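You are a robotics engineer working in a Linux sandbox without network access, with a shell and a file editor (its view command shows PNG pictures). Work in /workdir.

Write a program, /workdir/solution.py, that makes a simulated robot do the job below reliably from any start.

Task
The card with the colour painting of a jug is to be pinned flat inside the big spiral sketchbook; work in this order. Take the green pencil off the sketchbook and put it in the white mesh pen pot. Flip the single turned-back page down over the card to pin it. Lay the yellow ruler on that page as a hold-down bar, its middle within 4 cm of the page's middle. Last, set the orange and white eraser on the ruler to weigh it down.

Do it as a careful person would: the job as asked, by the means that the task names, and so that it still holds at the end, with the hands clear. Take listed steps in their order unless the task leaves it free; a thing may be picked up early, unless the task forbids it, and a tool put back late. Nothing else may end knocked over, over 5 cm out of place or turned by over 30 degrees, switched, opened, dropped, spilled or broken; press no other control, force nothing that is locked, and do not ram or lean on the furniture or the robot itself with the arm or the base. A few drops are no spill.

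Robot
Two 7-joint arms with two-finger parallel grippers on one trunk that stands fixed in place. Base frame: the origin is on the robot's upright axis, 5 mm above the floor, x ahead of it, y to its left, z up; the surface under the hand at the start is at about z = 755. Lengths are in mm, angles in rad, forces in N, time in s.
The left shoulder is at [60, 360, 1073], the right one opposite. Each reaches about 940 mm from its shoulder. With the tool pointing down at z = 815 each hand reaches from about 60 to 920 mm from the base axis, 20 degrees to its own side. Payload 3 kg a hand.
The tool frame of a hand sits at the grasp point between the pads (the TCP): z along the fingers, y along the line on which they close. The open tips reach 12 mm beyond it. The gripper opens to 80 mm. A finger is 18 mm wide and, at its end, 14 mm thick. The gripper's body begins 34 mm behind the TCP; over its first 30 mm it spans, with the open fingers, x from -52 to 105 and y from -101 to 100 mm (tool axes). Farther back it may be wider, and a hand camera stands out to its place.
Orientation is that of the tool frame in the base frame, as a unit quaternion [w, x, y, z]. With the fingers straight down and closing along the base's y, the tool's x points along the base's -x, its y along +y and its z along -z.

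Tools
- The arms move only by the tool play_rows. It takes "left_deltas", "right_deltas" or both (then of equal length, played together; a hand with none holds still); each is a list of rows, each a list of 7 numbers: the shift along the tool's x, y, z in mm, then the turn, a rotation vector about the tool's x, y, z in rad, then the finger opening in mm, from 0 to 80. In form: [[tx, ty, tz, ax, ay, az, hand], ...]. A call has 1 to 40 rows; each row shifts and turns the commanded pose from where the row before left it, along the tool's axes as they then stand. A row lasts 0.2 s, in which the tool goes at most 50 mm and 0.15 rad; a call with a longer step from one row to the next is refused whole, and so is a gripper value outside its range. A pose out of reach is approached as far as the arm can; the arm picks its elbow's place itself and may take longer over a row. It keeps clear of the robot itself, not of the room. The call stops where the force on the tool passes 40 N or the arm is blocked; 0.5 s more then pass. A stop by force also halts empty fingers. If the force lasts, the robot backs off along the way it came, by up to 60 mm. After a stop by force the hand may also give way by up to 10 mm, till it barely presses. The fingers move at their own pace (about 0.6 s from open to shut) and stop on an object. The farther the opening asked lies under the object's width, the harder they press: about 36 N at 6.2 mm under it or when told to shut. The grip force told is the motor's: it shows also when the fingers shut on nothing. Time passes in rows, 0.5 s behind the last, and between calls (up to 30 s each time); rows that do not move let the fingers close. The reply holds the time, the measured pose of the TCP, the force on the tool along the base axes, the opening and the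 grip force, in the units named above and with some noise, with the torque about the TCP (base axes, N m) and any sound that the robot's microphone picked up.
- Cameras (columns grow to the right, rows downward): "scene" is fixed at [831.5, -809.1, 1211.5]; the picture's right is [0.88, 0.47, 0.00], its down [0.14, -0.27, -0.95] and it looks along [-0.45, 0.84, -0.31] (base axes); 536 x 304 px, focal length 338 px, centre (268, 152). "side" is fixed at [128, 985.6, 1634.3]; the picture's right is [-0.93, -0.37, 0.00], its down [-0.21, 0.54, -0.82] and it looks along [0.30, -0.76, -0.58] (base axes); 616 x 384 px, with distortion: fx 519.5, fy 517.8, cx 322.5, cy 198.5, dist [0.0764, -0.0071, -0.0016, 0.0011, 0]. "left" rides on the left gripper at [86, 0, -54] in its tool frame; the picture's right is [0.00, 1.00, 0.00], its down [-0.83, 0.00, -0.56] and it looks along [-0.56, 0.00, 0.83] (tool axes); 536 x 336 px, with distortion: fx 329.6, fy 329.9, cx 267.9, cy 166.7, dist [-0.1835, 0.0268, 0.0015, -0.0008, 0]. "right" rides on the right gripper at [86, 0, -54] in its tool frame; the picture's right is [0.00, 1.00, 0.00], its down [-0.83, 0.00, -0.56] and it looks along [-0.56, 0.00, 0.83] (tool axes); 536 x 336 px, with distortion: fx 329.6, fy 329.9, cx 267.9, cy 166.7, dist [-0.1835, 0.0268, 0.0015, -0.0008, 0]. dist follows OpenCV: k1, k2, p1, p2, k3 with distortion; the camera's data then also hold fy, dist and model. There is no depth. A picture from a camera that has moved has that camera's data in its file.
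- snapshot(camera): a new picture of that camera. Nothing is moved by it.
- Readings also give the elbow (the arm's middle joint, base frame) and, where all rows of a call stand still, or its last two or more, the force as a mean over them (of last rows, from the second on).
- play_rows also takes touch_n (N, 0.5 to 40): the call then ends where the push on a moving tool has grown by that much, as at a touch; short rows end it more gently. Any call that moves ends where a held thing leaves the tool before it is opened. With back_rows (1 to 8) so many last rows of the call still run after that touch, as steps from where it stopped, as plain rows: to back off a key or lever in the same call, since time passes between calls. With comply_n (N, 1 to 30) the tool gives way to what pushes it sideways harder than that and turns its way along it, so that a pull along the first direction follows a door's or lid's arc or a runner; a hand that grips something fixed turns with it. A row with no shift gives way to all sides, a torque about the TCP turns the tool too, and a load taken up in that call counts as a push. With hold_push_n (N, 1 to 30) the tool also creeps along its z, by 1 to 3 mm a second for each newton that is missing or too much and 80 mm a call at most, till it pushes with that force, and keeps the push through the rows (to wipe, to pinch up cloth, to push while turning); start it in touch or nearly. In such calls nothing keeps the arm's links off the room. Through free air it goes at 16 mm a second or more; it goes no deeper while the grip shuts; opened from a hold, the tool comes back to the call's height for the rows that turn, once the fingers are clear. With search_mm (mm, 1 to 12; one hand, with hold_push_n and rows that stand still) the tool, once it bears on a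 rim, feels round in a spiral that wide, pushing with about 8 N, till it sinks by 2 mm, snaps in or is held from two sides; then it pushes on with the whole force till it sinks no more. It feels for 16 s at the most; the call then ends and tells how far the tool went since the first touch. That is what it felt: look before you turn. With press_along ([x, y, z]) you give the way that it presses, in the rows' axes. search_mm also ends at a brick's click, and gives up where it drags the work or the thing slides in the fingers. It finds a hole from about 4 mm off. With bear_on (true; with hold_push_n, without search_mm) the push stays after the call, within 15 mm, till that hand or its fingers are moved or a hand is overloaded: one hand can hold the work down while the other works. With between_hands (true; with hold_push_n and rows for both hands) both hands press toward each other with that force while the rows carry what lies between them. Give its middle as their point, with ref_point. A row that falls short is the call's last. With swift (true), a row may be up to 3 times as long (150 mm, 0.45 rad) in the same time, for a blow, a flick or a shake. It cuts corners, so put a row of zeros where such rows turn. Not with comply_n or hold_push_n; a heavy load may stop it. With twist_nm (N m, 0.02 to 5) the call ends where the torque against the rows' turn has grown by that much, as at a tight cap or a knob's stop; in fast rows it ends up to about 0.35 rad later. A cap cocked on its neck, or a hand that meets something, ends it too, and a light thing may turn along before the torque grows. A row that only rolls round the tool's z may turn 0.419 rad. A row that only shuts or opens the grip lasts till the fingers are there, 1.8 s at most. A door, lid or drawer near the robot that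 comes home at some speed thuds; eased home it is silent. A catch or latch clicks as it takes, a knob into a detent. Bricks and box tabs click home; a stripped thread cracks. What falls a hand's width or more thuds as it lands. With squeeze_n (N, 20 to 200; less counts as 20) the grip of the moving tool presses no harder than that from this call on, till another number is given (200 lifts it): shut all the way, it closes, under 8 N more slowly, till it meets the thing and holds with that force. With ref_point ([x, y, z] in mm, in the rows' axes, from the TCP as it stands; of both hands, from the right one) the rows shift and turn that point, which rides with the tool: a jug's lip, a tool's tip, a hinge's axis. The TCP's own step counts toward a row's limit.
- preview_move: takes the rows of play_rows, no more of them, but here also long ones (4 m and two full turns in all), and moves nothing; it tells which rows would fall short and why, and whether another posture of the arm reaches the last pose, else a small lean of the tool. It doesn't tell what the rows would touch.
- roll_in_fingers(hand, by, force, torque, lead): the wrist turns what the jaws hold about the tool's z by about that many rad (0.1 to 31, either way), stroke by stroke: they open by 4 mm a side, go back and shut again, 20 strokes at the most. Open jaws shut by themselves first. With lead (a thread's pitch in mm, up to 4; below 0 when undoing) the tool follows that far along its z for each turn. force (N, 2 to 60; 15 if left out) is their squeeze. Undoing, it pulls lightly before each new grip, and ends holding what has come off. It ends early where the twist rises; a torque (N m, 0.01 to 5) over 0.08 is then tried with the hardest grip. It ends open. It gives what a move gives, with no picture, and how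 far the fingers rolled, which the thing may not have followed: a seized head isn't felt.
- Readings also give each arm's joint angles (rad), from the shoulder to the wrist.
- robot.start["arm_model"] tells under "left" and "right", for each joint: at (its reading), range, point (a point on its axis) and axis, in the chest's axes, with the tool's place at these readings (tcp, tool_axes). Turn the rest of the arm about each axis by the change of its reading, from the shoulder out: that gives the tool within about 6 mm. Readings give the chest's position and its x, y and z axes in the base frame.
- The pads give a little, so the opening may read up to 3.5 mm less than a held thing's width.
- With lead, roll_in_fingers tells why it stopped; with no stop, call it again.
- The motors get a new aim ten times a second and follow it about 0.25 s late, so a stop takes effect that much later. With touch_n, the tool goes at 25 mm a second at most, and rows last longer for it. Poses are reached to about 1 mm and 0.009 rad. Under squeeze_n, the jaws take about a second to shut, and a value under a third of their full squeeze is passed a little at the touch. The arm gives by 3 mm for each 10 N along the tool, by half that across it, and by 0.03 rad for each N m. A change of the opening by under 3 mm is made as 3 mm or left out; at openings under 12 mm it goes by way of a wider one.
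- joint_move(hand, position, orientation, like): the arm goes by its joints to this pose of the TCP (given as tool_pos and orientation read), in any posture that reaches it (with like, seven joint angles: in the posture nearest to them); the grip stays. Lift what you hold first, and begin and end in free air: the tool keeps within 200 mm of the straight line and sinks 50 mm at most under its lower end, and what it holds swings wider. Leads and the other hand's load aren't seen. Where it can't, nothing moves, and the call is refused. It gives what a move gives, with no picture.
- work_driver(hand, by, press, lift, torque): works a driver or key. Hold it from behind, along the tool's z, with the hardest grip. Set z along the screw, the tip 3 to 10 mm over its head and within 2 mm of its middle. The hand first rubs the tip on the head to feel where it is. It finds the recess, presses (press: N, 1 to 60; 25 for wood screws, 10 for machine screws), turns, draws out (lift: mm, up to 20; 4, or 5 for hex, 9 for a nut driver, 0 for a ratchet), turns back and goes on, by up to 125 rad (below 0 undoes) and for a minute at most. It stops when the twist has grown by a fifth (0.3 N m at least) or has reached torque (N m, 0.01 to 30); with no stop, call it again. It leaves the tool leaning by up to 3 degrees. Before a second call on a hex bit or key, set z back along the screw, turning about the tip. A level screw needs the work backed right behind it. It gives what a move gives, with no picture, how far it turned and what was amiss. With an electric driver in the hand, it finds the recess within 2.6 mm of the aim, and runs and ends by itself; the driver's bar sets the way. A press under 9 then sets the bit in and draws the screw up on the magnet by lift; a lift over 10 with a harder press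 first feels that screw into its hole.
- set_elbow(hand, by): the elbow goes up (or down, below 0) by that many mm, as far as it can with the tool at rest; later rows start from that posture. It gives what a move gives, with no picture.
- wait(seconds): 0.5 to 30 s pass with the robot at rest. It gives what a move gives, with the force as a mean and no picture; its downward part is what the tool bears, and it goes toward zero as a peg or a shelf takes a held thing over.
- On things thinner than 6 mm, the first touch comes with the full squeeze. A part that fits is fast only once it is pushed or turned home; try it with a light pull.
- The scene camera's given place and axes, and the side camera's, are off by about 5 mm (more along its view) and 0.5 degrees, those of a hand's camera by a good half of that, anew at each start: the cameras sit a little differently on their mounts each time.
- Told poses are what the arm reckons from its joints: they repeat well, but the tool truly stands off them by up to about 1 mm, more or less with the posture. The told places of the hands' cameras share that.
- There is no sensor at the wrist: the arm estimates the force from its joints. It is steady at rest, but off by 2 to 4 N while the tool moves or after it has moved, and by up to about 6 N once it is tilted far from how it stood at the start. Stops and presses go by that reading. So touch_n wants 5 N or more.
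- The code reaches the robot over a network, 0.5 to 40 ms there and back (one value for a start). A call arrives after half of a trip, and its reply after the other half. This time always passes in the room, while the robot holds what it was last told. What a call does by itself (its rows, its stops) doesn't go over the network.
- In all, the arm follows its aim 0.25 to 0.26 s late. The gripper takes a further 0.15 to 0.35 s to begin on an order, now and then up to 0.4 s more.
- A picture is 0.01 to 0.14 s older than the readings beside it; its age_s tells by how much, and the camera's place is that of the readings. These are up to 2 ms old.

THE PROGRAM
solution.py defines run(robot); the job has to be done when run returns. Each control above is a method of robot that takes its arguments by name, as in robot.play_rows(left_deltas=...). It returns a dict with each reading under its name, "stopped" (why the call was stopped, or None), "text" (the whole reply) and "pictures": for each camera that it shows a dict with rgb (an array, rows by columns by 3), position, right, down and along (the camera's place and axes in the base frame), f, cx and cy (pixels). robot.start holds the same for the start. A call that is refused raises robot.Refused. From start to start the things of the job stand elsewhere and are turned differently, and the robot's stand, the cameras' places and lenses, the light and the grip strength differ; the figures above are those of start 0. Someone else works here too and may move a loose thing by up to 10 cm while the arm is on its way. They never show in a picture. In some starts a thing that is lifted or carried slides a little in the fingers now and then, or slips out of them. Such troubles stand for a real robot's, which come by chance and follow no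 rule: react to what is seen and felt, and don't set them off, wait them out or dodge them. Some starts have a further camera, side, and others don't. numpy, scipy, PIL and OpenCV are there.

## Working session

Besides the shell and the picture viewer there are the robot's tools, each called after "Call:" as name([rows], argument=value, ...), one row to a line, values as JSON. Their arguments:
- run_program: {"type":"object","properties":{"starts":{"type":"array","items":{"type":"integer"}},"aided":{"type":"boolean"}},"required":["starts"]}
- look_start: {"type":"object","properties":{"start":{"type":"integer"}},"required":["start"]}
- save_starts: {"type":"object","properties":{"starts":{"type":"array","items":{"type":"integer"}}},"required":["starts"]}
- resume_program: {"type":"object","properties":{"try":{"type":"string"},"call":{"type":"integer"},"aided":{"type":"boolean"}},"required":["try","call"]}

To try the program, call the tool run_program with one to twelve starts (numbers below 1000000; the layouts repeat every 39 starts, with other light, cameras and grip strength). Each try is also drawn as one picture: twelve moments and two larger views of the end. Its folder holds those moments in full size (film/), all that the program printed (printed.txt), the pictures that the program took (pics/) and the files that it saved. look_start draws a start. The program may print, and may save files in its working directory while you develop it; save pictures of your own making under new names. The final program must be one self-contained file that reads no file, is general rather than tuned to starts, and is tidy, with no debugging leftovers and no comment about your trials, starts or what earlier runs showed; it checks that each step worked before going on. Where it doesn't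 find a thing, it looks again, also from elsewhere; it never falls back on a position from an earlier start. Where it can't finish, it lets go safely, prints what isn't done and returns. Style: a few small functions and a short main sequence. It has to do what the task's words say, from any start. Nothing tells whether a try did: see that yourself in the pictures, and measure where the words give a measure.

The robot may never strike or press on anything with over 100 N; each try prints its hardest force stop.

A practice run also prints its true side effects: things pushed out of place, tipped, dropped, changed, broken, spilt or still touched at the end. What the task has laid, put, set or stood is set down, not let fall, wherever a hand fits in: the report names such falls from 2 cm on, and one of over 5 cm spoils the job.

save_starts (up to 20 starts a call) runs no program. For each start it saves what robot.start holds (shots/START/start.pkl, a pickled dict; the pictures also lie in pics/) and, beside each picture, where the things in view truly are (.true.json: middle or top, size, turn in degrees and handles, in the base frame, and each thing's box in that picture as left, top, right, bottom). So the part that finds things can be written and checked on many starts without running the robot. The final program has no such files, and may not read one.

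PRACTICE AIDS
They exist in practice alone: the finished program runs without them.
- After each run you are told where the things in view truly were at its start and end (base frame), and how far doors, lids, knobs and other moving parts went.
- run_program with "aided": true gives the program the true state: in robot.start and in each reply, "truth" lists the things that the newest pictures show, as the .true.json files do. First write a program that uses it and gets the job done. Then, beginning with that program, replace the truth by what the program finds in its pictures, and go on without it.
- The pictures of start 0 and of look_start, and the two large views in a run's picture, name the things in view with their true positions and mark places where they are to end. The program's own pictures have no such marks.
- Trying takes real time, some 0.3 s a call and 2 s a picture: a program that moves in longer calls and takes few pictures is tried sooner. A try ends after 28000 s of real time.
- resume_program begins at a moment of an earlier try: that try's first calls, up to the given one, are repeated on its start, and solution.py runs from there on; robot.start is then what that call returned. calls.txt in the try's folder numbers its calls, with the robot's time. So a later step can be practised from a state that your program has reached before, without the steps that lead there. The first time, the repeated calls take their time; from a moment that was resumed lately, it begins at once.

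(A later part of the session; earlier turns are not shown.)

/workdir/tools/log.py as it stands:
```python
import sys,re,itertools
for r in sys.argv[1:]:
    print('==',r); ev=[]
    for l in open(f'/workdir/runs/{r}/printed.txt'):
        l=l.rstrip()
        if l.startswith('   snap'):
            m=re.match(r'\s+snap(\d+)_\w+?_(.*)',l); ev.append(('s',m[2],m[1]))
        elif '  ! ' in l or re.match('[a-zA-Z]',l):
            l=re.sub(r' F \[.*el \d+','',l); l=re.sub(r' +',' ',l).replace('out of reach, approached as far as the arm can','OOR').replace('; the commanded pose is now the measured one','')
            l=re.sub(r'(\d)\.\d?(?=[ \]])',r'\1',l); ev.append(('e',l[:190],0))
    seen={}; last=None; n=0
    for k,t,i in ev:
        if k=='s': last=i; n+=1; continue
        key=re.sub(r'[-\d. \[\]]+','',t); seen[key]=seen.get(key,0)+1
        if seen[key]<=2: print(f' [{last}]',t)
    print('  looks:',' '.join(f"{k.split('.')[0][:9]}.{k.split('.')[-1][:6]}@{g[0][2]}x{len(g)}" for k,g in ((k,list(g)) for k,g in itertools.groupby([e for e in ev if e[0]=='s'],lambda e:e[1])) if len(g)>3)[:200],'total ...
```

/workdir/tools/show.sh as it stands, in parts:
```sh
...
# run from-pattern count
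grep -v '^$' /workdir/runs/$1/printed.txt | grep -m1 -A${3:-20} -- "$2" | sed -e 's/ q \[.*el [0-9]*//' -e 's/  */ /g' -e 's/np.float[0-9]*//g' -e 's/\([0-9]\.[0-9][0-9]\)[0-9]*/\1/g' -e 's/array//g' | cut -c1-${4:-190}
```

Call:
run_program(starts=[1,2,18,9,10,11,12,15,16,17,21,22])

```text
start 1: the program ran to its end; ended at 271 s after 184 calls; force stops 0; side effects: none; picture: runs/014_start1/film.png
truly, at the start (base frame, mm): pencil middle [406.0, 147.0, 776.0], turned 96.0 degrees; pen pot middle [474.0, 563.0, 809.0], turned 64.0 degrees; top sketchbook page middle [511.0, -72.0, 822.0], turned to 151.7 degrees (shut 0.0, open 178.0); ruler middle [401.0, -274.0, 761.0], turned -35.0 degrees; spiral sketchbook middle [487.0, 140.0, 769.0], turned 96.0 degrees; eraser middle [322.0, 489.0, 766.0], turned 78.0 degrees; rinse cup middle [623.0, -120.0, 798.0], turned 96.0 degrees; used umber paint pan middle [732.0, -63.0, 775.0], turned -84.0 degrees; used olive paint pan middle [734.0, -82.0, 775.0], turned -84.0 degrees; used sap green paint pan middle [730.0, -45.0, 775.0], turned -84.0 degrees; used sepia paint pan middle [736.0, -100.0, 775.0], turned -84.0 degrees; used sienna paint pan middle [727.0, -26.0, 775.0], turned -84.0 degrees; used slate paint pan middle [738.0, -119.0, 775.0], turned -84.0 degrees; used black paint pan middle [740.0, -137.0, 775.0], turned -84.0 degrees; used indigo paint pan middle [752.0, -61.0, 775.0], turned -84.0 degrees; used turquoise paint pan middle [754.0, -79.0, 775.0], turned -84.0 degrees
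truly, at the end (base frame, mm): pencil middle [488.0, 558.0, 834.0], turned 156.0 degrees; pen pot middle [474.0, 563.0, 809.0], turned 64.0 degrees; top sketchbook page middle [487.0, 146.0, 773.0], turned to 0.4 degrees (shut 0.0, open 178.0); ruler middle [485.0, 145.0, 775.0], turned 7.0 degrees; spiral sketchbook middle [487.0, 140.0, 769.0], turned 96.0 degrees; eraser middle [480.0, 146.0, 782.0], turned 7.0 degrees
truly, parts that move: top sketchbook page turns from 0 (shut) to 178 (open) degrees: 151.7 at the start, 0.4 to 151.7 on the way, 0.4 at the end

start 2: the program ran to its end; ended at 262 s after 172 calls; force stops 0; side effects: none; picture: runs/014_start2/film.png
truly, at the start (base frame, mm): pencil middle [451.0, 4.0, 768.0], turned 85.0 degrees; pen pot middle [815.0, 254.0, 800.0], turned -76.0 degrees; top sketchbook page middle [510.0, -231.0, 813.0], turned to 151.7 degrees (shut 0.0, open 178.0); ruler middle [386.0, -492.0, 753.0], turned -32.0 degrees; spiral sketchbook middle [529.0, -18.0, 761.0], turned 85.0 degrees; eraser middle [519.0, 306.0, 757.0], turned 153.0 degrees; rinse cup middle [609.0, -301.0, 789.0], turned 85.0 degrees; painted jug card middle [560.0, -15.0, 764.0], turned 85.0 degrees
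truly, at the end (base frame, mm): pencil middle [825.0, 243.0, 826.0], turned 134.0 degrees; pen pot middle [815.0, 254.0, 800.0], turned -76.0 degrees; top sketchbook page middle [530.0, -13.0, 765.0], turned to 0.4 degrees (shut 0.0, open 178.0); ruler middle [528.0, -12.0, 766.0], turned -5.0 degrees; spiral sketchbook middle [529.0, -18.0, 761.0], turned 85.0 degrees; eraser middle [528.0, -14.0, 774.0], turned 174.0 degrees
truly, parts that move: top sketchbook page turns from 0 (shut) to 178 (open) degrees: 151.7 at the start, 0.4 to 151.7 on the way, 0.4 at the end; water mister trigger turns from 0 (shut) to 20 (open) degrees: -0 at the start, -0 to -0 on the way, -0 at the end

start 18: the program ran to its end; ended at 328 s after 217 calls; force stops 0; side effects: none; picture: runs/014_start18/film.png
truly, at the start (base frame, mm): pencil middle [422.0, 94.0, 774.0], turned 86.0 degrees; pen pot middle [466.0, 461.0, 807.0], turned -152.0 degrees; top sketchbook page middle [485.0, -141.0, 820.0], turned to 151.7 degrees (shut 0.0, open 178.0); ruler middle [320.0, -364.0, 759.0], turned -63.0 degrees; spiral sketchbook middle [501.0, 73.0, 767.0], turned 86.0 degrees; eraser middle [590.0, 465.0, 764.0], turned -25.0 degrees; rinse cup middle [586.0, -208.0, 796.0], turned 86.0 degrees; used sienna paint pan middle [706.0, -135.0, 773.0], turned -94.0 degrees; used sap green paint pan middle [705.0, -154.0, 773.0], turned -94.0 degrees; used umber paint pan middle [703.0, -172.0, 773.0], turned -94.0 degrees; used teal paint pan middle [727.0, -137.0, 773.0], turned -94.0 degrees; used sky blue paint pan middle [725.0, -155.0, 773.0], turned -94.0 degrees; used olive paint pan middle [702.0, -191.0, 773.0], turned -94.0 degrees; used indigo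 paint pan middle [724.0, -174.0, 773.0], turned -94.0 degrees; used sepia paint pan middle [701.0, -209.0, 773.0], turned -94.0 degrees; used turquoise paint pan middle [723.0, -192.0, 773.0], turned -94.0 degrees
truly, at the end (base frame, mm): pencil middle [475.0, 447.0, 834.0], turned -51.0 degrees; pen pot middle [466.0, 461.0, 807.0], turned -152.0 degrees; top sketchbook page middle [501.0, 78.0, 771.0], turned to 0.4 degrees (shut 0.0, open 178.0); ruler middle [500.0, 77.0, 773.0], turned -5.0 degrees; spiral sketchbook middle [501.0, 73.0, 767.0], turned 86.0 degrees; eraser middle [500.0, 77.0, 780.0], turned -5.0 degrees; black drawing pen middle [464.0, -751.0, 763.0], turned 86.0 degrees; black pen cap middle [518.0, -754.0, 764.0], turned 86.0 degrees
truly, parts that move: top sketchbook page turns from 0 (shut) to 178 (open) degrees: 151.7 at the start, 0.4 to 151.7 on the way, 0.4 at the end

start 9: the program ran to its end; ended at 250 s after 162 calls; force stops 0; side effects: none; picture: runs/014_start9/film.png
truly, at the start (base frame, mm): pencil middle [418.0, 40.0, 777.0], turned 87.0 degrees; pen pot middle [678.0, 280.0, 809.0], turned 22.0 degrees; top sketchbook page middle [486.0, -193.0, 822.0], turned to 151.7 degrees (shut 0.0, open 178.0); ruler middle [358.0, -532.0, 762.0], turned 177.0 degrees; spiral sketchbook middle [497.0, 20.0, 770.0], turned 87.0 degrees; eraser middle [555.0, 333.0, 766.0], turned -146.0 degrees; rinse cup middle [588.0, -259.0, 798.0], turned 87.0 degrees; painted jug card middle [528.0, 24.0, 773.0], turned 87.0 degrees; travel journal middle [788.0, -499.0, 889.0], turned 95.0 degrees; used black paint pan middle [701.0, -295.0, 775.0], turned -93.0 degrees; used slate paint pan middle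 [702.0, -276.0, 775.0], turned -93.0 degrees
truly, at the end (base frame, mm): pencil middle [684.0, 266.0, 835.0], turned 125.0 degrees; pen pot middle [678.0, 280.0, 809.0], turned 22.0 degrees; top sketchbook page middle [498.0, 26.0, 774.0], turned to 0.4 degrees (shut 0.0, open 178.0); ruler middle [493.0, 24.0, 775.0], turned -3.0 degrees; spiral sketchbook middle [497.0, 20.0, 770.0], turned 87.0 degrees; eraser middle [492.0, 22.0, 783.0], turned -3.0 degrees; black drawing pen middle [477.0, -804.0, 766.0], turned 87.0 degrees
truly, parts that move: top sketchbook page turns from 0 (shut) to 178 (open) degrees: 151.7 at the start, 0.4 to 151.7 on the way, 0.4 at the end; water mister trigger turns from 0 (shut) to 20 (open) degrees: -0 at the start, -0 to -0 on the way, -0 at the end

start 10: the program ran to its end; ended at 245 s after 168 calls; force stops 1, the hardest at 40 N; side effects: none; picture: runs/014_start10/film.png
truly, at the start (base frame, mm): pencil middle [435.0, -5.0, 780.0], turned 84.0 degrees; pen pot middle [791.0, 265.0, 813.0], turned 0.0 degrees; top sketchbook page middle [491.0, -241.0, 826.0], turned to 151.7 degrees (shut 0.0, open 178.0); ruler middle [368.0, -499.0, 765.0], turned 24.0 degrees; spiral sketchbook middle [513.0, -28.0, 773.0], turned 84.0 degrees; eraser middle [576.0, 281.0, 770.0], turned 27.0 degrees; rinse cup middle [589.0, -312.0, 801.0], turned 84.0 degrees; travel journal middle [777.0, -562.0, 892.0], turned 92.0 degrees; used black paint pan middle [701.0, -354.0, 779.0], turned -96.0 degrees; wash brush middle [647.0, -434.0, 767.0], turned 179.0 degrees; round paint brush middle [660.0, -405.0, 767.0], turned 166.0 degrees; used slate paint pan middle [703.0, -335.0, 779.0], turned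 -96.0 degrees; used sepia paint pan middle [704.0, -317.0, 779.0], turned -96.0 degrees; used deep green paint pan middle [721.0, -356.0, 779.0], turned -96.0 degrees; used olive paint pan middle [706.0, -298.0, 779.0], turned -96.0 degrees; used cobalt paint pan middle [723.0, -338.0, 779.0], turned -96.0 degrees
truly, at the end (base frame, mm): pencil middle [797.0, 250.0, 839.0], turned 126.0 degrees; pen pot middle [791.0, 265.0, 813.0], turned 0.0 degrees; top sketchbook page middle [514.0, -23.0, 777.0], turned to 0.4 degrees (shut 0.0, open 178.0); ruler middle [514.0, -26.0, 779.0], turned -6.0 degrees; spiral sketchbook middle [514.0, -28.0, 773.0], turned 84.0 degrees; eraser middle [513.0, -28.0, 786.0], turned -7.0 degrees; black drawing pen middle [451.0, -851.0, 769.0], turned 84.0 degrees
truly, parts that move: top sketchbook page turns from 0 (shut) to 178 (open) degrees: 151.7 at the start, 0.4 to 151.7 on the way, 0.4 at the end; water mister trigger turns from 0 (shut) to 20 (open) degrees: -0 at the start, -0 to -0 on the way, -0 at the end

start 11: the program ran to its end; ended at 277 s after 195 calls; force stops 0; side effects: none; picture: runs/014_start11/film.png
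truly, at the start (base frame, mm): pencil middle [448.0, 101.0, 781.0], turned 96.0 degrees; pen pot middle [474.0, 553.0, 814.0], turned 32.0 degrees; top sketchbook page middle [550.0, -119.0, 827.0], turned to 151.7 degrees (shut 0.0, open 178.0); ruler middle [549.0, -341.0, 767.0], turned 102.0 degrees; spiral sketchbook middle [529.0, 94.0, 775.0], turned 96.0 degrees; eraser middle [387.0, 318.0, 771.0], turned 92.0 degrees
truly, at the end (base frame, mm): pencil middle [488.0, 546.0, 840.0], turned 158.0 degrees; pen pot middle [474.0, 553.0, 814.0], turned 32.0 degrees; top sketchbook page middle [528.0, 99.0, 779.0], turned to 0.4 degrees (shut 0.0, open 178.0); ruler middle [530.0, 93.0, 780.0], turned 5.0 degrees; spiral sketchbook middle [529.0, 94.0, 775.0], turned 96.0 degrees; eraser middle [528.0, 93.0, 788.0], turned -175.0 degrees
truly, parts that move: top sketchbook page turns from 0 (shut) to 178 (open) degrees: 151.7 at the start, 0.4 to 151.7 on the way, 0.4 at the end

start 12: the program ran to its end; ended at 341 s after 238 calls; force stops 0; side effects: none; picture: runs/014_start12/film.png
truly, at the start (base frame, mm): pencil middle [464.0, 42.0, 776.0], turned 89.0 degrees; pen pot middle [743.0, 415.0, 809.0], turned 18.0 degrees; top sketchbook page middle [540.0, -188.0, 822.0], turned to 151.7 degrees (shut 0.0, open 178.0); ruler middle [421.0, -288.0, 761.0], turned 25.0 degrees; spiral sketchbook middle [544.0, 26.0, 769.0], turned 89.0 degrees; eraser middle [501.0, 228.0, 765.0], turned -117.0 degrees; rinse cup middle [644.0, -251.0, 797.0], turned 89.0 degrees; used slate paint pan middle [759.0, -264.0, 775.0], turned -91.0 degrees; used black paint pan middle [758.0, -283.0, 775.0], turned -91.0 degrees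; used sepia paint pan middle [759.0, -245.0, 775.0], turned -91.0 degrees; wash brush middle [712.0, -367.0, 763.0], turned -176.0 degrees; used olive paint pan middle [759.0, -227.0, 775.0], turned -91.0 degrees; round paint brush middle [723.0, -337.0, 763.0], turned 171.0 degrees; used umber paint pan middle [760.0, -208.0, 775.0], turned -91.0 degrees; used sap green paint pan middle [760.0, -190.0, 775.0], turned -91.0 degrees; used cobalt paint pan middle [779.0, -264.0, 775.0], turned -91.0 degrees
truly, at the end (base frame, mm): pencil middle [747.0, 400.0, 834.0], turned 106.0 degrees; pen pot middle [743.0, 414.0, 809.0], turned 18.0 degrees; top sketchbook page middle [544.0, 31.0, 773.0], turned to 0.4 degrees (shut 0.0, open 178.0); ruler middle [544.0, 30.0, 775.0], turned -1.0 degrees; spiral sketchbook middle [544.0, 26.0, 769.0], turned 89.0 degrees; eraser middle [544.0, 30.0, 782.0], turned 179.0 degrees
truly, parts that move: top sketchbook page turns from 0 (shut) to 178 (open) degrees: 151.7 at the start, 0.4 to 151.7 on the way, 0.4 at the end; water mister trigger turns from 0 (shut) to 20 (open) degrees: -0 at the start, -0 to -0 on the way, -0 at the end

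start 15: the program ran to its end; ended at 288 s after 192 calls; force stops 0; side effects: none; picture: runs/014_start15/film.png
truly, at the start (base frame, mm): pencil middle [431.0, 94.0, 774.0], turned 94.0 degrees; pen pot middle [776.0, 406.0, 806.0], turned -86.0 degrees; top sketchbook page middle [526.0, -129.0, 819.0], turned to 151.7 degrees (shut 0.0, open 178.0); ruler middle [450.0, -309.0, 759.0], turned 65.0 degrees; spiral sketchbook middle [511.0, 85.0, 767.0], turned 94.0 degrees; eraser middle [332.0, 482.0, 763.0], turned 62.0 degrees; rinse cup middle [635.0, -182.0, 795.0], turned 94.0 degrees; travel journal middle [862.0, -396.0, 886.0], turned 102.0 degrees; used black paint pan middle [752.0, -204.0, 772.0], turned -86.0 degrees; used slate paint pan middle [750.0, -186.0, 772.0], turned -86.0 degrees; used sepia paint pan middle [749.0, -167.0, 772.0], turned -86.0 degrees; used deep green paint pan middle [772.0, -203.0, 772.0], turned -86.0 degrees; used olive paint pan middle [748.0, -149.0, 772.0], turned -86.0 degrees; used cobalt paint pan middle [771.0, -184.0, 772.0], turned -86.0 degrees; used mint green paint pan middle [770.0, -166.0, 772.0], turned -86.0 degrees; round paint brush middle [721.0, -262.0, 761.0], turned 176.0 degrees
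truly, at the end (base frame, mm): pencil middle [787.0, 395.0, 832.0], turned 140.0 degrees; pen pot middle [776.0, 406.0, 806.0], turned -86.0 degrees; top sketchbook page middle [511.0, 90.0, 771.0], turned to 0.4 degrees (shut 0.0, open 178.0); ruler middle [514.0, 87.0, 772.0], turned 4.0 degrees; spiral sketchbook middle [511.0, 85.0, 767.0], turned 94.0 degrees; eraser middle [514.0, 86.0, 780.0], turned 3.0 degrees
truly, parts that move: top sketchbook page turns from 0 (shut) to 178 (open) degrees: 151.7 at the start, 0.4 to 151.7 on the way, 0.4 at the end; water mister trigger turns from 0 (shut) to 20 (open) degrees: -0 at the start, -0 to -0 on the way, -0 at the end

start 16: the program ran to its end; ended at 470 s after 344 calls; force stops 0; side effects: none; picture: runs/014_start16/film.png
truly, at the start (base frame, mm): pencil middle [514.0, 56.0, 766.0], turned 84.0 degrees; pen pot middle [829.0, 305.0, 799.0], turned -33.0 degrees; top sketchbook page middle [571.0, -180.0, 812.0], turned to 151.7 degrees (shut 0.0, open 178.0); ruler middle [436.0, -400.0, 752.0], turned -170.0 degrees; spiral sketchbook middle [592.0, 33.0, 760.0], turned 84.0 degrees; eraser middle [509.0, 300.0, 756.0], turned 120.0 degrees; painted jug card middle [623.0, 35.0, 763.0], turned 84.0 degrees; rinse cup middle [669.0, -251.0, 788.0], turned 84.0 degrees
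truly, at the end (base frame, mm): pencil middle [969.0, 201.0, 754.0], turned -4.0 degrees; pen pot middle [829.0, 305.0, 799.0], turned -33.0 degrees; top sketchbook page middle [572.0, -180.0, 812.0], turned to 151.7 degrees (shut 0.0, open 178.0); ruler middle [436.0, -400.0, 752.0], turned -170.0 degrees; spiral sketchbook middle [593.0, 33.0, 760.0], turned 84.0 degrees; eraser middle [509.0, 300.0, 756.0], turned 120.0 degrees
truly, parts that move: top sketchbook page turns from 0 (shut) to 178 (open) degrees: 151.7 at the start, 151.7 to 151.7 on the way, 151.7 at the end; water mister trigger turns from 0 (shut) to 20 (open) degrees: -0 at the start, -0 to -0 on the way, -0 at the end

start 17: the program ran to its end; ended at 334 s after 231 calls; force stops 0; side effects: none; picture: runs/014_start17/film.png
truly, at the start (base frame, mm): pencil middle [499.0, 89.0, 768.0], turned 86.0 degrees; pen pot middle [657.0, 260.0, 801.0], turned 1.0 degrees; top sketchbook page middle [564.0, -146.0, 814.0], turned to 151.7 degrees (shut 0.0, open 178.0); ruler middle [440.0, -439.0, 753.0], turned -176.0 degrees; spiral sketchbook middle [578.0, 68.0, 761.0], turned 86.0 degrees; eraser middle [575.0, 407.0, 757.0], turned 64.0 degrees; rinse cup middle [665.0, -213.0, 789.0], turned 86.0 degrees
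truly, at the end (base frame, mm): pencil middle [663.0, 245.0, 826.0], turned 125.0 degrees; pen pot middle [657.0, 260.0, 801.0], turned 1.0 degrees; top sketchbook page middle [579.0, 73.0, 765.0], turned to 0.4 degrees (shut 0.0, open 178.0); ruler middle [579.0, 71.0, 767.0], turned 176.0 degrees; spiral sketchbook middle [578.0, 68.0, 761.0], turned 86.0 degrees; eraser middle [576.0, 71.0, 774.0], turned 176.0 degrees
truly, parts that move: top sketchbook page turns from 0 (shut) to 178 (open) degrees: 151.7 at the start, 0.4 to 151.7 on the way, 0.4 at the end

start 21: the program ran to its end; ended at 258 s after 168 calls; force stops 0; side effects: none; picture: runs/014_start21/film.png
truly, at the start (base frame, mm): pencil middle [506.0, 9.0, 775.0], turned 95.0 degrees; pen pot middle [846.0, 97.0, 808.0], turned 123.0 degrees; top sketchbook page middle [606.0, -213.0, 821.0], turned to 151.7 degrees (shut 0.0, open 178.0); ruler middle [499.0, -423.0, 760.0], turned 39.0 degrees; spiral sketchbook middle [587.0, 0.0, 768.0], turned 95.0 degrees; eraser middle [555.0, 381.0, 765.0], turned -118.0 degrees; rinse cup middle [716.0, -264.0, 797.0], turned 95.0 degrees; used slate paint pan middle [831.0, -265.0, 774.0], turned -85.0 degrees; used sepia paint pan middle [830.0, -246.0, 774.0], turned -85.0 degrees; used black paint pan middle [833.0, -283.0, 774.0], turned -85.0 degrees; used olive paint pan middle [828.0, -228.0, 774.0], turned -85.0 degrees; wash brush middle [796.0, -372.0, 762.0], turned -170.0 degrees; round paint brush middle [803.0, -341.0, 762.0], turned 177.0 degrees; used umber paint pan middle [826.0, -209.0, 774.0], turned -85.0 degrees; used sap green paint pan middle [825.0, -191.0, 774.0], turned -85.0 degrees;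 used sienna paint pan middle [823.0, -172.0, 774.0], turned -85.0 degrees
truly, at the end (base frame, mm): pencil middle [855.0, 85.0, 834.0], turned 132.0 degrees; pen pot middle [846.0, 97.0, 808.0], turned 123.0 degrees; top sketchbook page middle [586.0, 6.0, 772.0], turned to 0.4 degrees (shut 0.0, open 178.0); ruler middle [586.0, 5.0, 774.0], turned 5.0 degrees; spiral sketchbook middle [587.0, 0.0, 768.0], turned 95.0 degrees; eraser middle [583.0, 7.0, 781.0], turned 5.0 degrees
truly, parts that move: top sketchbook page turns from 0 (shut) to 178 (open) degrees: 151.7 at the start, 0.4 to 151.7 on the way, 0.4 at the end

start 22: the program ran to its end; ended at 315 s after 214 calls; force stops 0; side effects: none; picture: runs/014_start22/film.png
truly, at the start (base frame, mm): pencil middle [447.0, 48.0, 775.0], turned 89.0 degrees; pen pot middle [565.0, 297.0, 808.0], turned -66.0 degrees; top sketchbook page middle [522.0, -184.0, 821.0], turned to 151.7 degrees (shut 0.0, open 178.0); ruler middle [430.0, -565.0, 760.0], turned 81.0 degrees; spiral sketchbook middle [527.0, 30.0, 769.0], turned 89.0 degrees; eraser middle [709.0, 247.0, 765.0], turned 137.0 degrees; rinse cup middle [626.0, -246.0, 797.0], turned 89.0 degrees; painted jug card middle [557.0, 35.0, 772.0], turned 89.0 degrees
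truly, at the end (base frame, mm): pencil middle [570.0, 282.0, 834.0], turned 119.0 degrees; pen pot middle [565.0, 297.0, 808.0], turned -66.0 degrees; top sketchbook page middle [527.0, 38.0, 773.0], turned to 0.4 degrees (shut 0.0, open 178.0); ruler middle [527.0, 36.0, 774.0], turned -2.0 degrees; spiral sketchbook middle [527.0, 33.0, 769.0], turned 89.0 degrees; eraser middle [526.0, 36.0, 781.0], turned 178.0 degrees
truly, parts that move: top sketchbook page turns from 0 (shut) to 178 (open) degrees: 151.7 at the start, 0.4 to 151.7 on the way, 0.4 at the end
```

```bash
cd /workdir && python3 tools/log.py $(ls runs | grep ^014) | grep -v 'heard thud\|! stopped in row' | cut -c1-170
```

```text
== 014_start1
 [11] pot_pencil: stopped in row 4 (left hand): the held thing left the tool
 [37] Done.
  looks:  total 38 repeats []
== 014_start10
 [35] Done.
  looks: pot_penci.pot@05x4 total 36 repeats []
== 014_start11
 [11] pot_pencil: stopped in row 11 (left hand): the held thing left the tool
 [40] Done.
  looks: pot_penci.pencil@14x4 total 41 repeats []
== 014_start12
 [12] pot_pencil: stopped in row 6 (left hand): the held thing left the tool
 [24] lay_ruler: the fingers did not close on the thing
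 [28] lay_ruler: stopped in row 12 (right hand): the held thing left the tool
 [32] lay_ruler: stopped in row 8 (right hand): the held thing left the tool
 [46] Done.
  looks:  total 47 repeats []
== 014_start15
 [25] lay_ruler: the fingers did not close on the thing
 [39] Done.
  looks: pot_penci.pot@06x4 total 40 repeats []
== 014_start16
 [13] pot_pencil: stopped in row 13 (left hand): the held thing left the tool
 [19]  ! preview pot_pencil.pick_up left hand would fall short: row 3, 4, 5, 6 (row 3: the arm is stretched; short by 21 mm and 0.157 rad; no clear posture reaches the la
 [20] pot_pencil: the fingers did not close on the thing
 [23]  ! preview pot_pencil.pick_up left hand would fall short: row 3, 4, 5, 6 (row 3: the arm is stretched; short by 21 mm and 0.175 rad; no clear posture reaches the la
 [24] pot_pencil: stopped in row 6 (left hand): the held thing left the tool
 [27]  ! preview pot_pencil.pick_up left hand would fall short: row 4, 5, 6, 7 (row 4: the arm is stretched; short by 16 mm and 0.227 rad; no clear posture reaches the la
 [42] 178 t241 l pot_pencil.pick_up.pencil aim [903 289 985 -50 10 0 ] err [-37 20 31 0 -3 0] ! left hand OOR: row 8 (row 8: joint 1 at its end (1 is at the shoulder); sh
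 [43]  ! preview pot_pencil.pick_up left hand would fall short: row 2, 3, 4, 5, 6 (row 2: joint 1 at its end (1 is at the shoulder); short by 67 mm and 0.314 rad; no clea
 [43]  ! preview pot_pencil.pick_up left hand would fall short: row 2, 3, 4, 5, 6, 7, 9 (row 2: joint 1 at its end (1 is at the shoulder); short by 19 mm and 0.367 rad; n
 [43] pot_pencil: the pencil is out of reach
 [52] 209 t283 l pot_pencil.pick_up.pencil aim [903 288 985 -50 10 0 ] err [-26 -25 9 2 -0 0] ! left hand OOR: row 21 (row 21: the arm is stretched; short by 38 mm and 0.
 [53]  ! preview pot_pencil.pick_up left hand would fall short: row 2, 3, 4, 5, 6 (row 2: the arm is stretched; short by 57 mm and 0.314 rad; no clear posture reaches the
 [53]  ! preview pot_pencil.pick_up left hand would fall short: row 2, 3, 4, 5, 6, 7, 9 (row 2: the arm is stretched; short by 12 mm and 0.384 rad; no clear posture reach
 [53] pot_pencil: the pencil is out of reach
 [62] 240 t326 l pot_pencil.pick_up.pencil aim [903 287 985 -50 10 0 ] err [-28 -26 7 2 -0 0] ! left hand OOR: row 21 (row 21: the arm is stretched; short by 39 mm and 0.
 [63]  ! preview pot_pencil.pick_up left hand would fall short: row 2, 3, 4, 5, 6 (row 2: the arm is stretched; short by 57 mm and 0.297 rad; no clear posture reaches the
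 [63]  ! preview pot_pencil.pick_up left hand would fall short: row 2, 3, 4, 5, 6, 7, 9 (row 2: the arm is stretched; short by 12 mm and 0.384 rad; no clear posture reach
 [95] Not done: put the pencil in the pen pot; turn the page down over the card; lay the ruler on the page; set the eraser on the ruler
  looks: pot_penci.pot@06x4 pot_penci.pencil@16x4 pot_penci.pencil@31x13 pot_penci.pencil@46x8 pot_penci.pencil@56x8 pot_penci.pencil@66x9 pot_penci.pencil@77x8 pot_penci
== 014_start17
 [11] pot_pencil: stopped in row 4 (left hand): the held thing left the tool
 [15] pot_pencil: stopped in row 4 (left hand): the held thing left the tool
 [45] Done.
  looks:  total 46 repeats [('tlpot_pencilaimerr!stoppedinro', 3), ('pot_pencil:stoppedinrow(leftha', 3)]
== 014_start18
 [11] pot_pencil: stopped in row 11 (left hand): the held thing left the tool
 [17] pot_pencil: stopped in row 17 (left hand): the held thing left the tool
 [44] Done.
  looks:  total 45 repeats []
== 014_start2
 [36] Done.
  looks: pot_penci.pot@06x4 total 37 repeats []
== 014_start21
 [03] 15 t29 l survey aim [ 536 -218 1037 5 -20 0 ] err [-2 8 1 0 0 -0] ! left hand OOR: row 23 (row 23: the arm is stretched; short by 9 mm and 0 rad)
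 [35] Done.
  looks: pot_penci.pot@06x4 total 36 repeats []
== 014_start22
 [23] lay_ruler: stopped in row 13 (right hand): the held thing left the tool
 [28] lay_ruler: stopped in row 3 (right hand): the held thing left the tool
 [42] Done.
  looks:  total 43 repeats []
== 014_start9
 [33] Done.
  looks:  total 34 repeats []
```

```bash
cd /workdir && grep -h -B3 -A3 'passed its limit' runs/014_start10/printed.txt | sed -e 's/  */ /g'| cut -c1-230;  grep -E 'find_bar.*Bar|touch$|left the tool|not close' runs/014_start16/printed.txt | head -18 | sed -e 's/ q \[.*el [0-9]*//' -e 's/  */ /g' -e 's/np.float[0-9]*//g' -e 's/\([0-9]\.[0-9]\)[0-9]*/\1/g' -e 's/array//g' | cut -c1-150; grep -h pencil_direction runs/014_*/printed.txt | cut -c20-60 | sort | uniq -c; grep -h 'pot_pencil aim' runs/014_*/printed.txt | grep -c touch$; grep -c 'thud turn_page\|thud page_down' runs/014_*/printed.txt | tr '\n' ' ' | sed 's/runs.014_start//g;s/.printed.txt//g'
```

```text
 sidestep [0.9 0.4 0. ] -> [-0.1 0.1 0. ] 0.0s
104 t152.0 r lay_ruler.pick_up aim [ 366.5 -500.4 853.5 23.6 0. 0. ] err [-0.7 -1.5 0.9 0.1 -0.2 0. ] F [-0.2, 0.5, 0.4] w 55.7 q [-0.2 -0.1 -0.2 2.9 -0.1 0.3 -0.8] el 1396 
105 t155.8 r lay_ruler.pick_up.touch_down aim [ 366.5 -500.4 790.5 23.6 0. 0. ] err [-0.4 -1.1 0.8 0.1 -0.2 0. ] F [-0.1, 0.8, 2.0] w 55.7 q [-0.2 0.2 -0.1 2.9 0.2 0.1 -1. ] el 1372 
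106 t159.4 r lay_ruler.pick_up.touch_down aim [ 366.5 -500.4 753.5 23.6 0. 0. ] err [ 0.1 -1.3 22.6 0.1 -0.2 0. ] F [0.6, 0.3, 0.0] w 55.7 q [-0.3 0.2 -0.1 2.9 0.2 0.1 -1. ] el 1363 ! stopped in row 16 (right hand): the force on t
107 t160.1 r lay_ruler.pick_up.touch_down aim [ 366.5 -500.4 777.4 23.6 0. 0. ] err [ 0.1 -0.3 -0.4 0.1 -0.2 0. ] F [0.7, 0.1, -0.6] w 55.7 q [-0.3 0.2 -0.1 2.9 0.2 0.1 -1. ] el 1363 
108 t160.8 r lay_ruler.pick_up.touch_down aim [ 366.5 -500.4 776.4 23.6 0. 0. ] err [ 0.1 -0.4 0. 0.1 -0.2 0. ] F [0.9, 0.1, 0.1] w 55.7 q [-0.3 0.2 -0.1 2.9 0.2 0.1 -1. ] el 1363 
109 t162.6 r lay_ruler.pick_up aim [ 366.5 -500.4 776.4 23.6 0. 0. ] err [ 0.6 -0.3 0. 0.1 -0.1 0. ] F [0.7, 0.0, -0.6] w 32.7 q [-0.3 0.2 -0.1 2.9 0.2 0.1 -1. ] el 1363 
 find_bar [410. 380. 748.4] -> Bar(centre=([518.7, 55.2, 748.4]), yaw=(84.2), length=(135.1), width=(7.8)) 0.0s
 find_bar [518.7 55.2 761.4] -> Bar(centre=([513.5, 62.2, 761.4]), yaw=(84.2), length=(134.4), width=(6.4)) 0.0s
48 t68.7 l pot_pencil.pick_up.touch_down aim [509.3 4.6 753.7 -95.7 -20. 0. ] err [ 0.7 -0. 23.6 -0.2 0. -0.1] F [0.9, -1.3, -0.6] w 26.1 touch
54 t75.7 l pot_pencil aim [ 861.9 277.7 1019.4 -40.9 50. 0. ] err [-102.6 -77.2 0.8 -15.8 -20. 0.3] F [0.0, -1.6, 1.8] w 0.0 ! stopped in row 13 (left
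pot_pencil: stopped in row 13 (left hand): the held thing left the tool; the commanded pose is now the measured one
 find_bar [470. 0. 763.2] -> Bar(centre=([775.9, 115. , 763.2]), yaw=(124.8), length=(124.6), width=(10.6)) 0.0s
 find_bar [775.9 115. 750.2] -> Bar(centre=([790. , 116.7, 750.2]), yaw=(124.6), length=(132.2), width=(8.8)) 0.0s
81 t109.7 l pot_pencil.pick_up.touch_down aim [757.2 164.1 742.6 124.7 -20. 0. ] err [ 1.4 -0.2 28.7 0.1 0.3 0.1] F [0.5, -1.7, -0.4] w 25.7 touch
82 t111.2 l pot_pencil.pick_up.touch_down aim [757.2 164.1 742.6 124.7 -20. 0. ] err [ 1.2 -0.1 28.6 0. 0. 0.2] F [-0.1, -1.8, -0.9] w 25.7 touch
pot_pencil: the fingers did not close on the thing
 find_bar [790. 116.7 750.2] -> Bar(centre=([795.2, 120.2, 750.2]), yaw=(124.9), length=(132.8), width=(9.7)) 0.0s
104 t139.9 l pot_pencil.pick_up.touch_down aim [761.8 167.1 742.6 125. -20. 0. ] err [ 0.3 -0.4 22.3 -0.2 -0.1 -0.1] F [0.0, -1.2, 1.5] w 26.1 touch
110 t145.4 l pot_pencil aim [ 860.4 277.5 1020. -41.1 50. 0. ] err [-82.9 -93.6 -71.3 138.8 -58.3 -0.1] F [0.3, -1.6, -1.9] w 0.0 ! stopped in row 6 (
pot_pencil: stopped in row 6 (left hand): the held thing left the tool; the commanded pose is now the measured one
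 find_bar [795.2 120.2 750.8] -> Bar(centre=([786.1, 126.7, 750.8]), yaw=(103.6), length=(132.2), width=(8.9)) 0.0s
129 t169.2 l pot_pencil.pick_up.touch_down aim [773.4 183. 743.2 103.6 -20. 0. ] err [ 0.5 0.1 21.6 0. 0.2 -0. ] F [-0.1, -0.3, -0.5] w 25.7 touch
135 t179.6 l pot_pencil aim [ 859.5 277.6 1019.9 -41.2 50. 0. ] err [-6.3 -5. -0.6 9.8 -4.6 -0.1] F [0.2, -2.8, 1.9] w 0.0 ! stopped in row 30 (left h
pot_pencil: stopped in row 30 (left hand): the held thing left the tool; the commanded pose is now the measured one
      4 ion [] -> [0.9 0.  0.3] 0.0s
      7 ion [] -> [0.9 0.  0.4] 0.0s
1
1:0 10:1 11:0 12:1 15:1 16:0 17:0 18:0 2:1 21:1 22:1 9:0 
```

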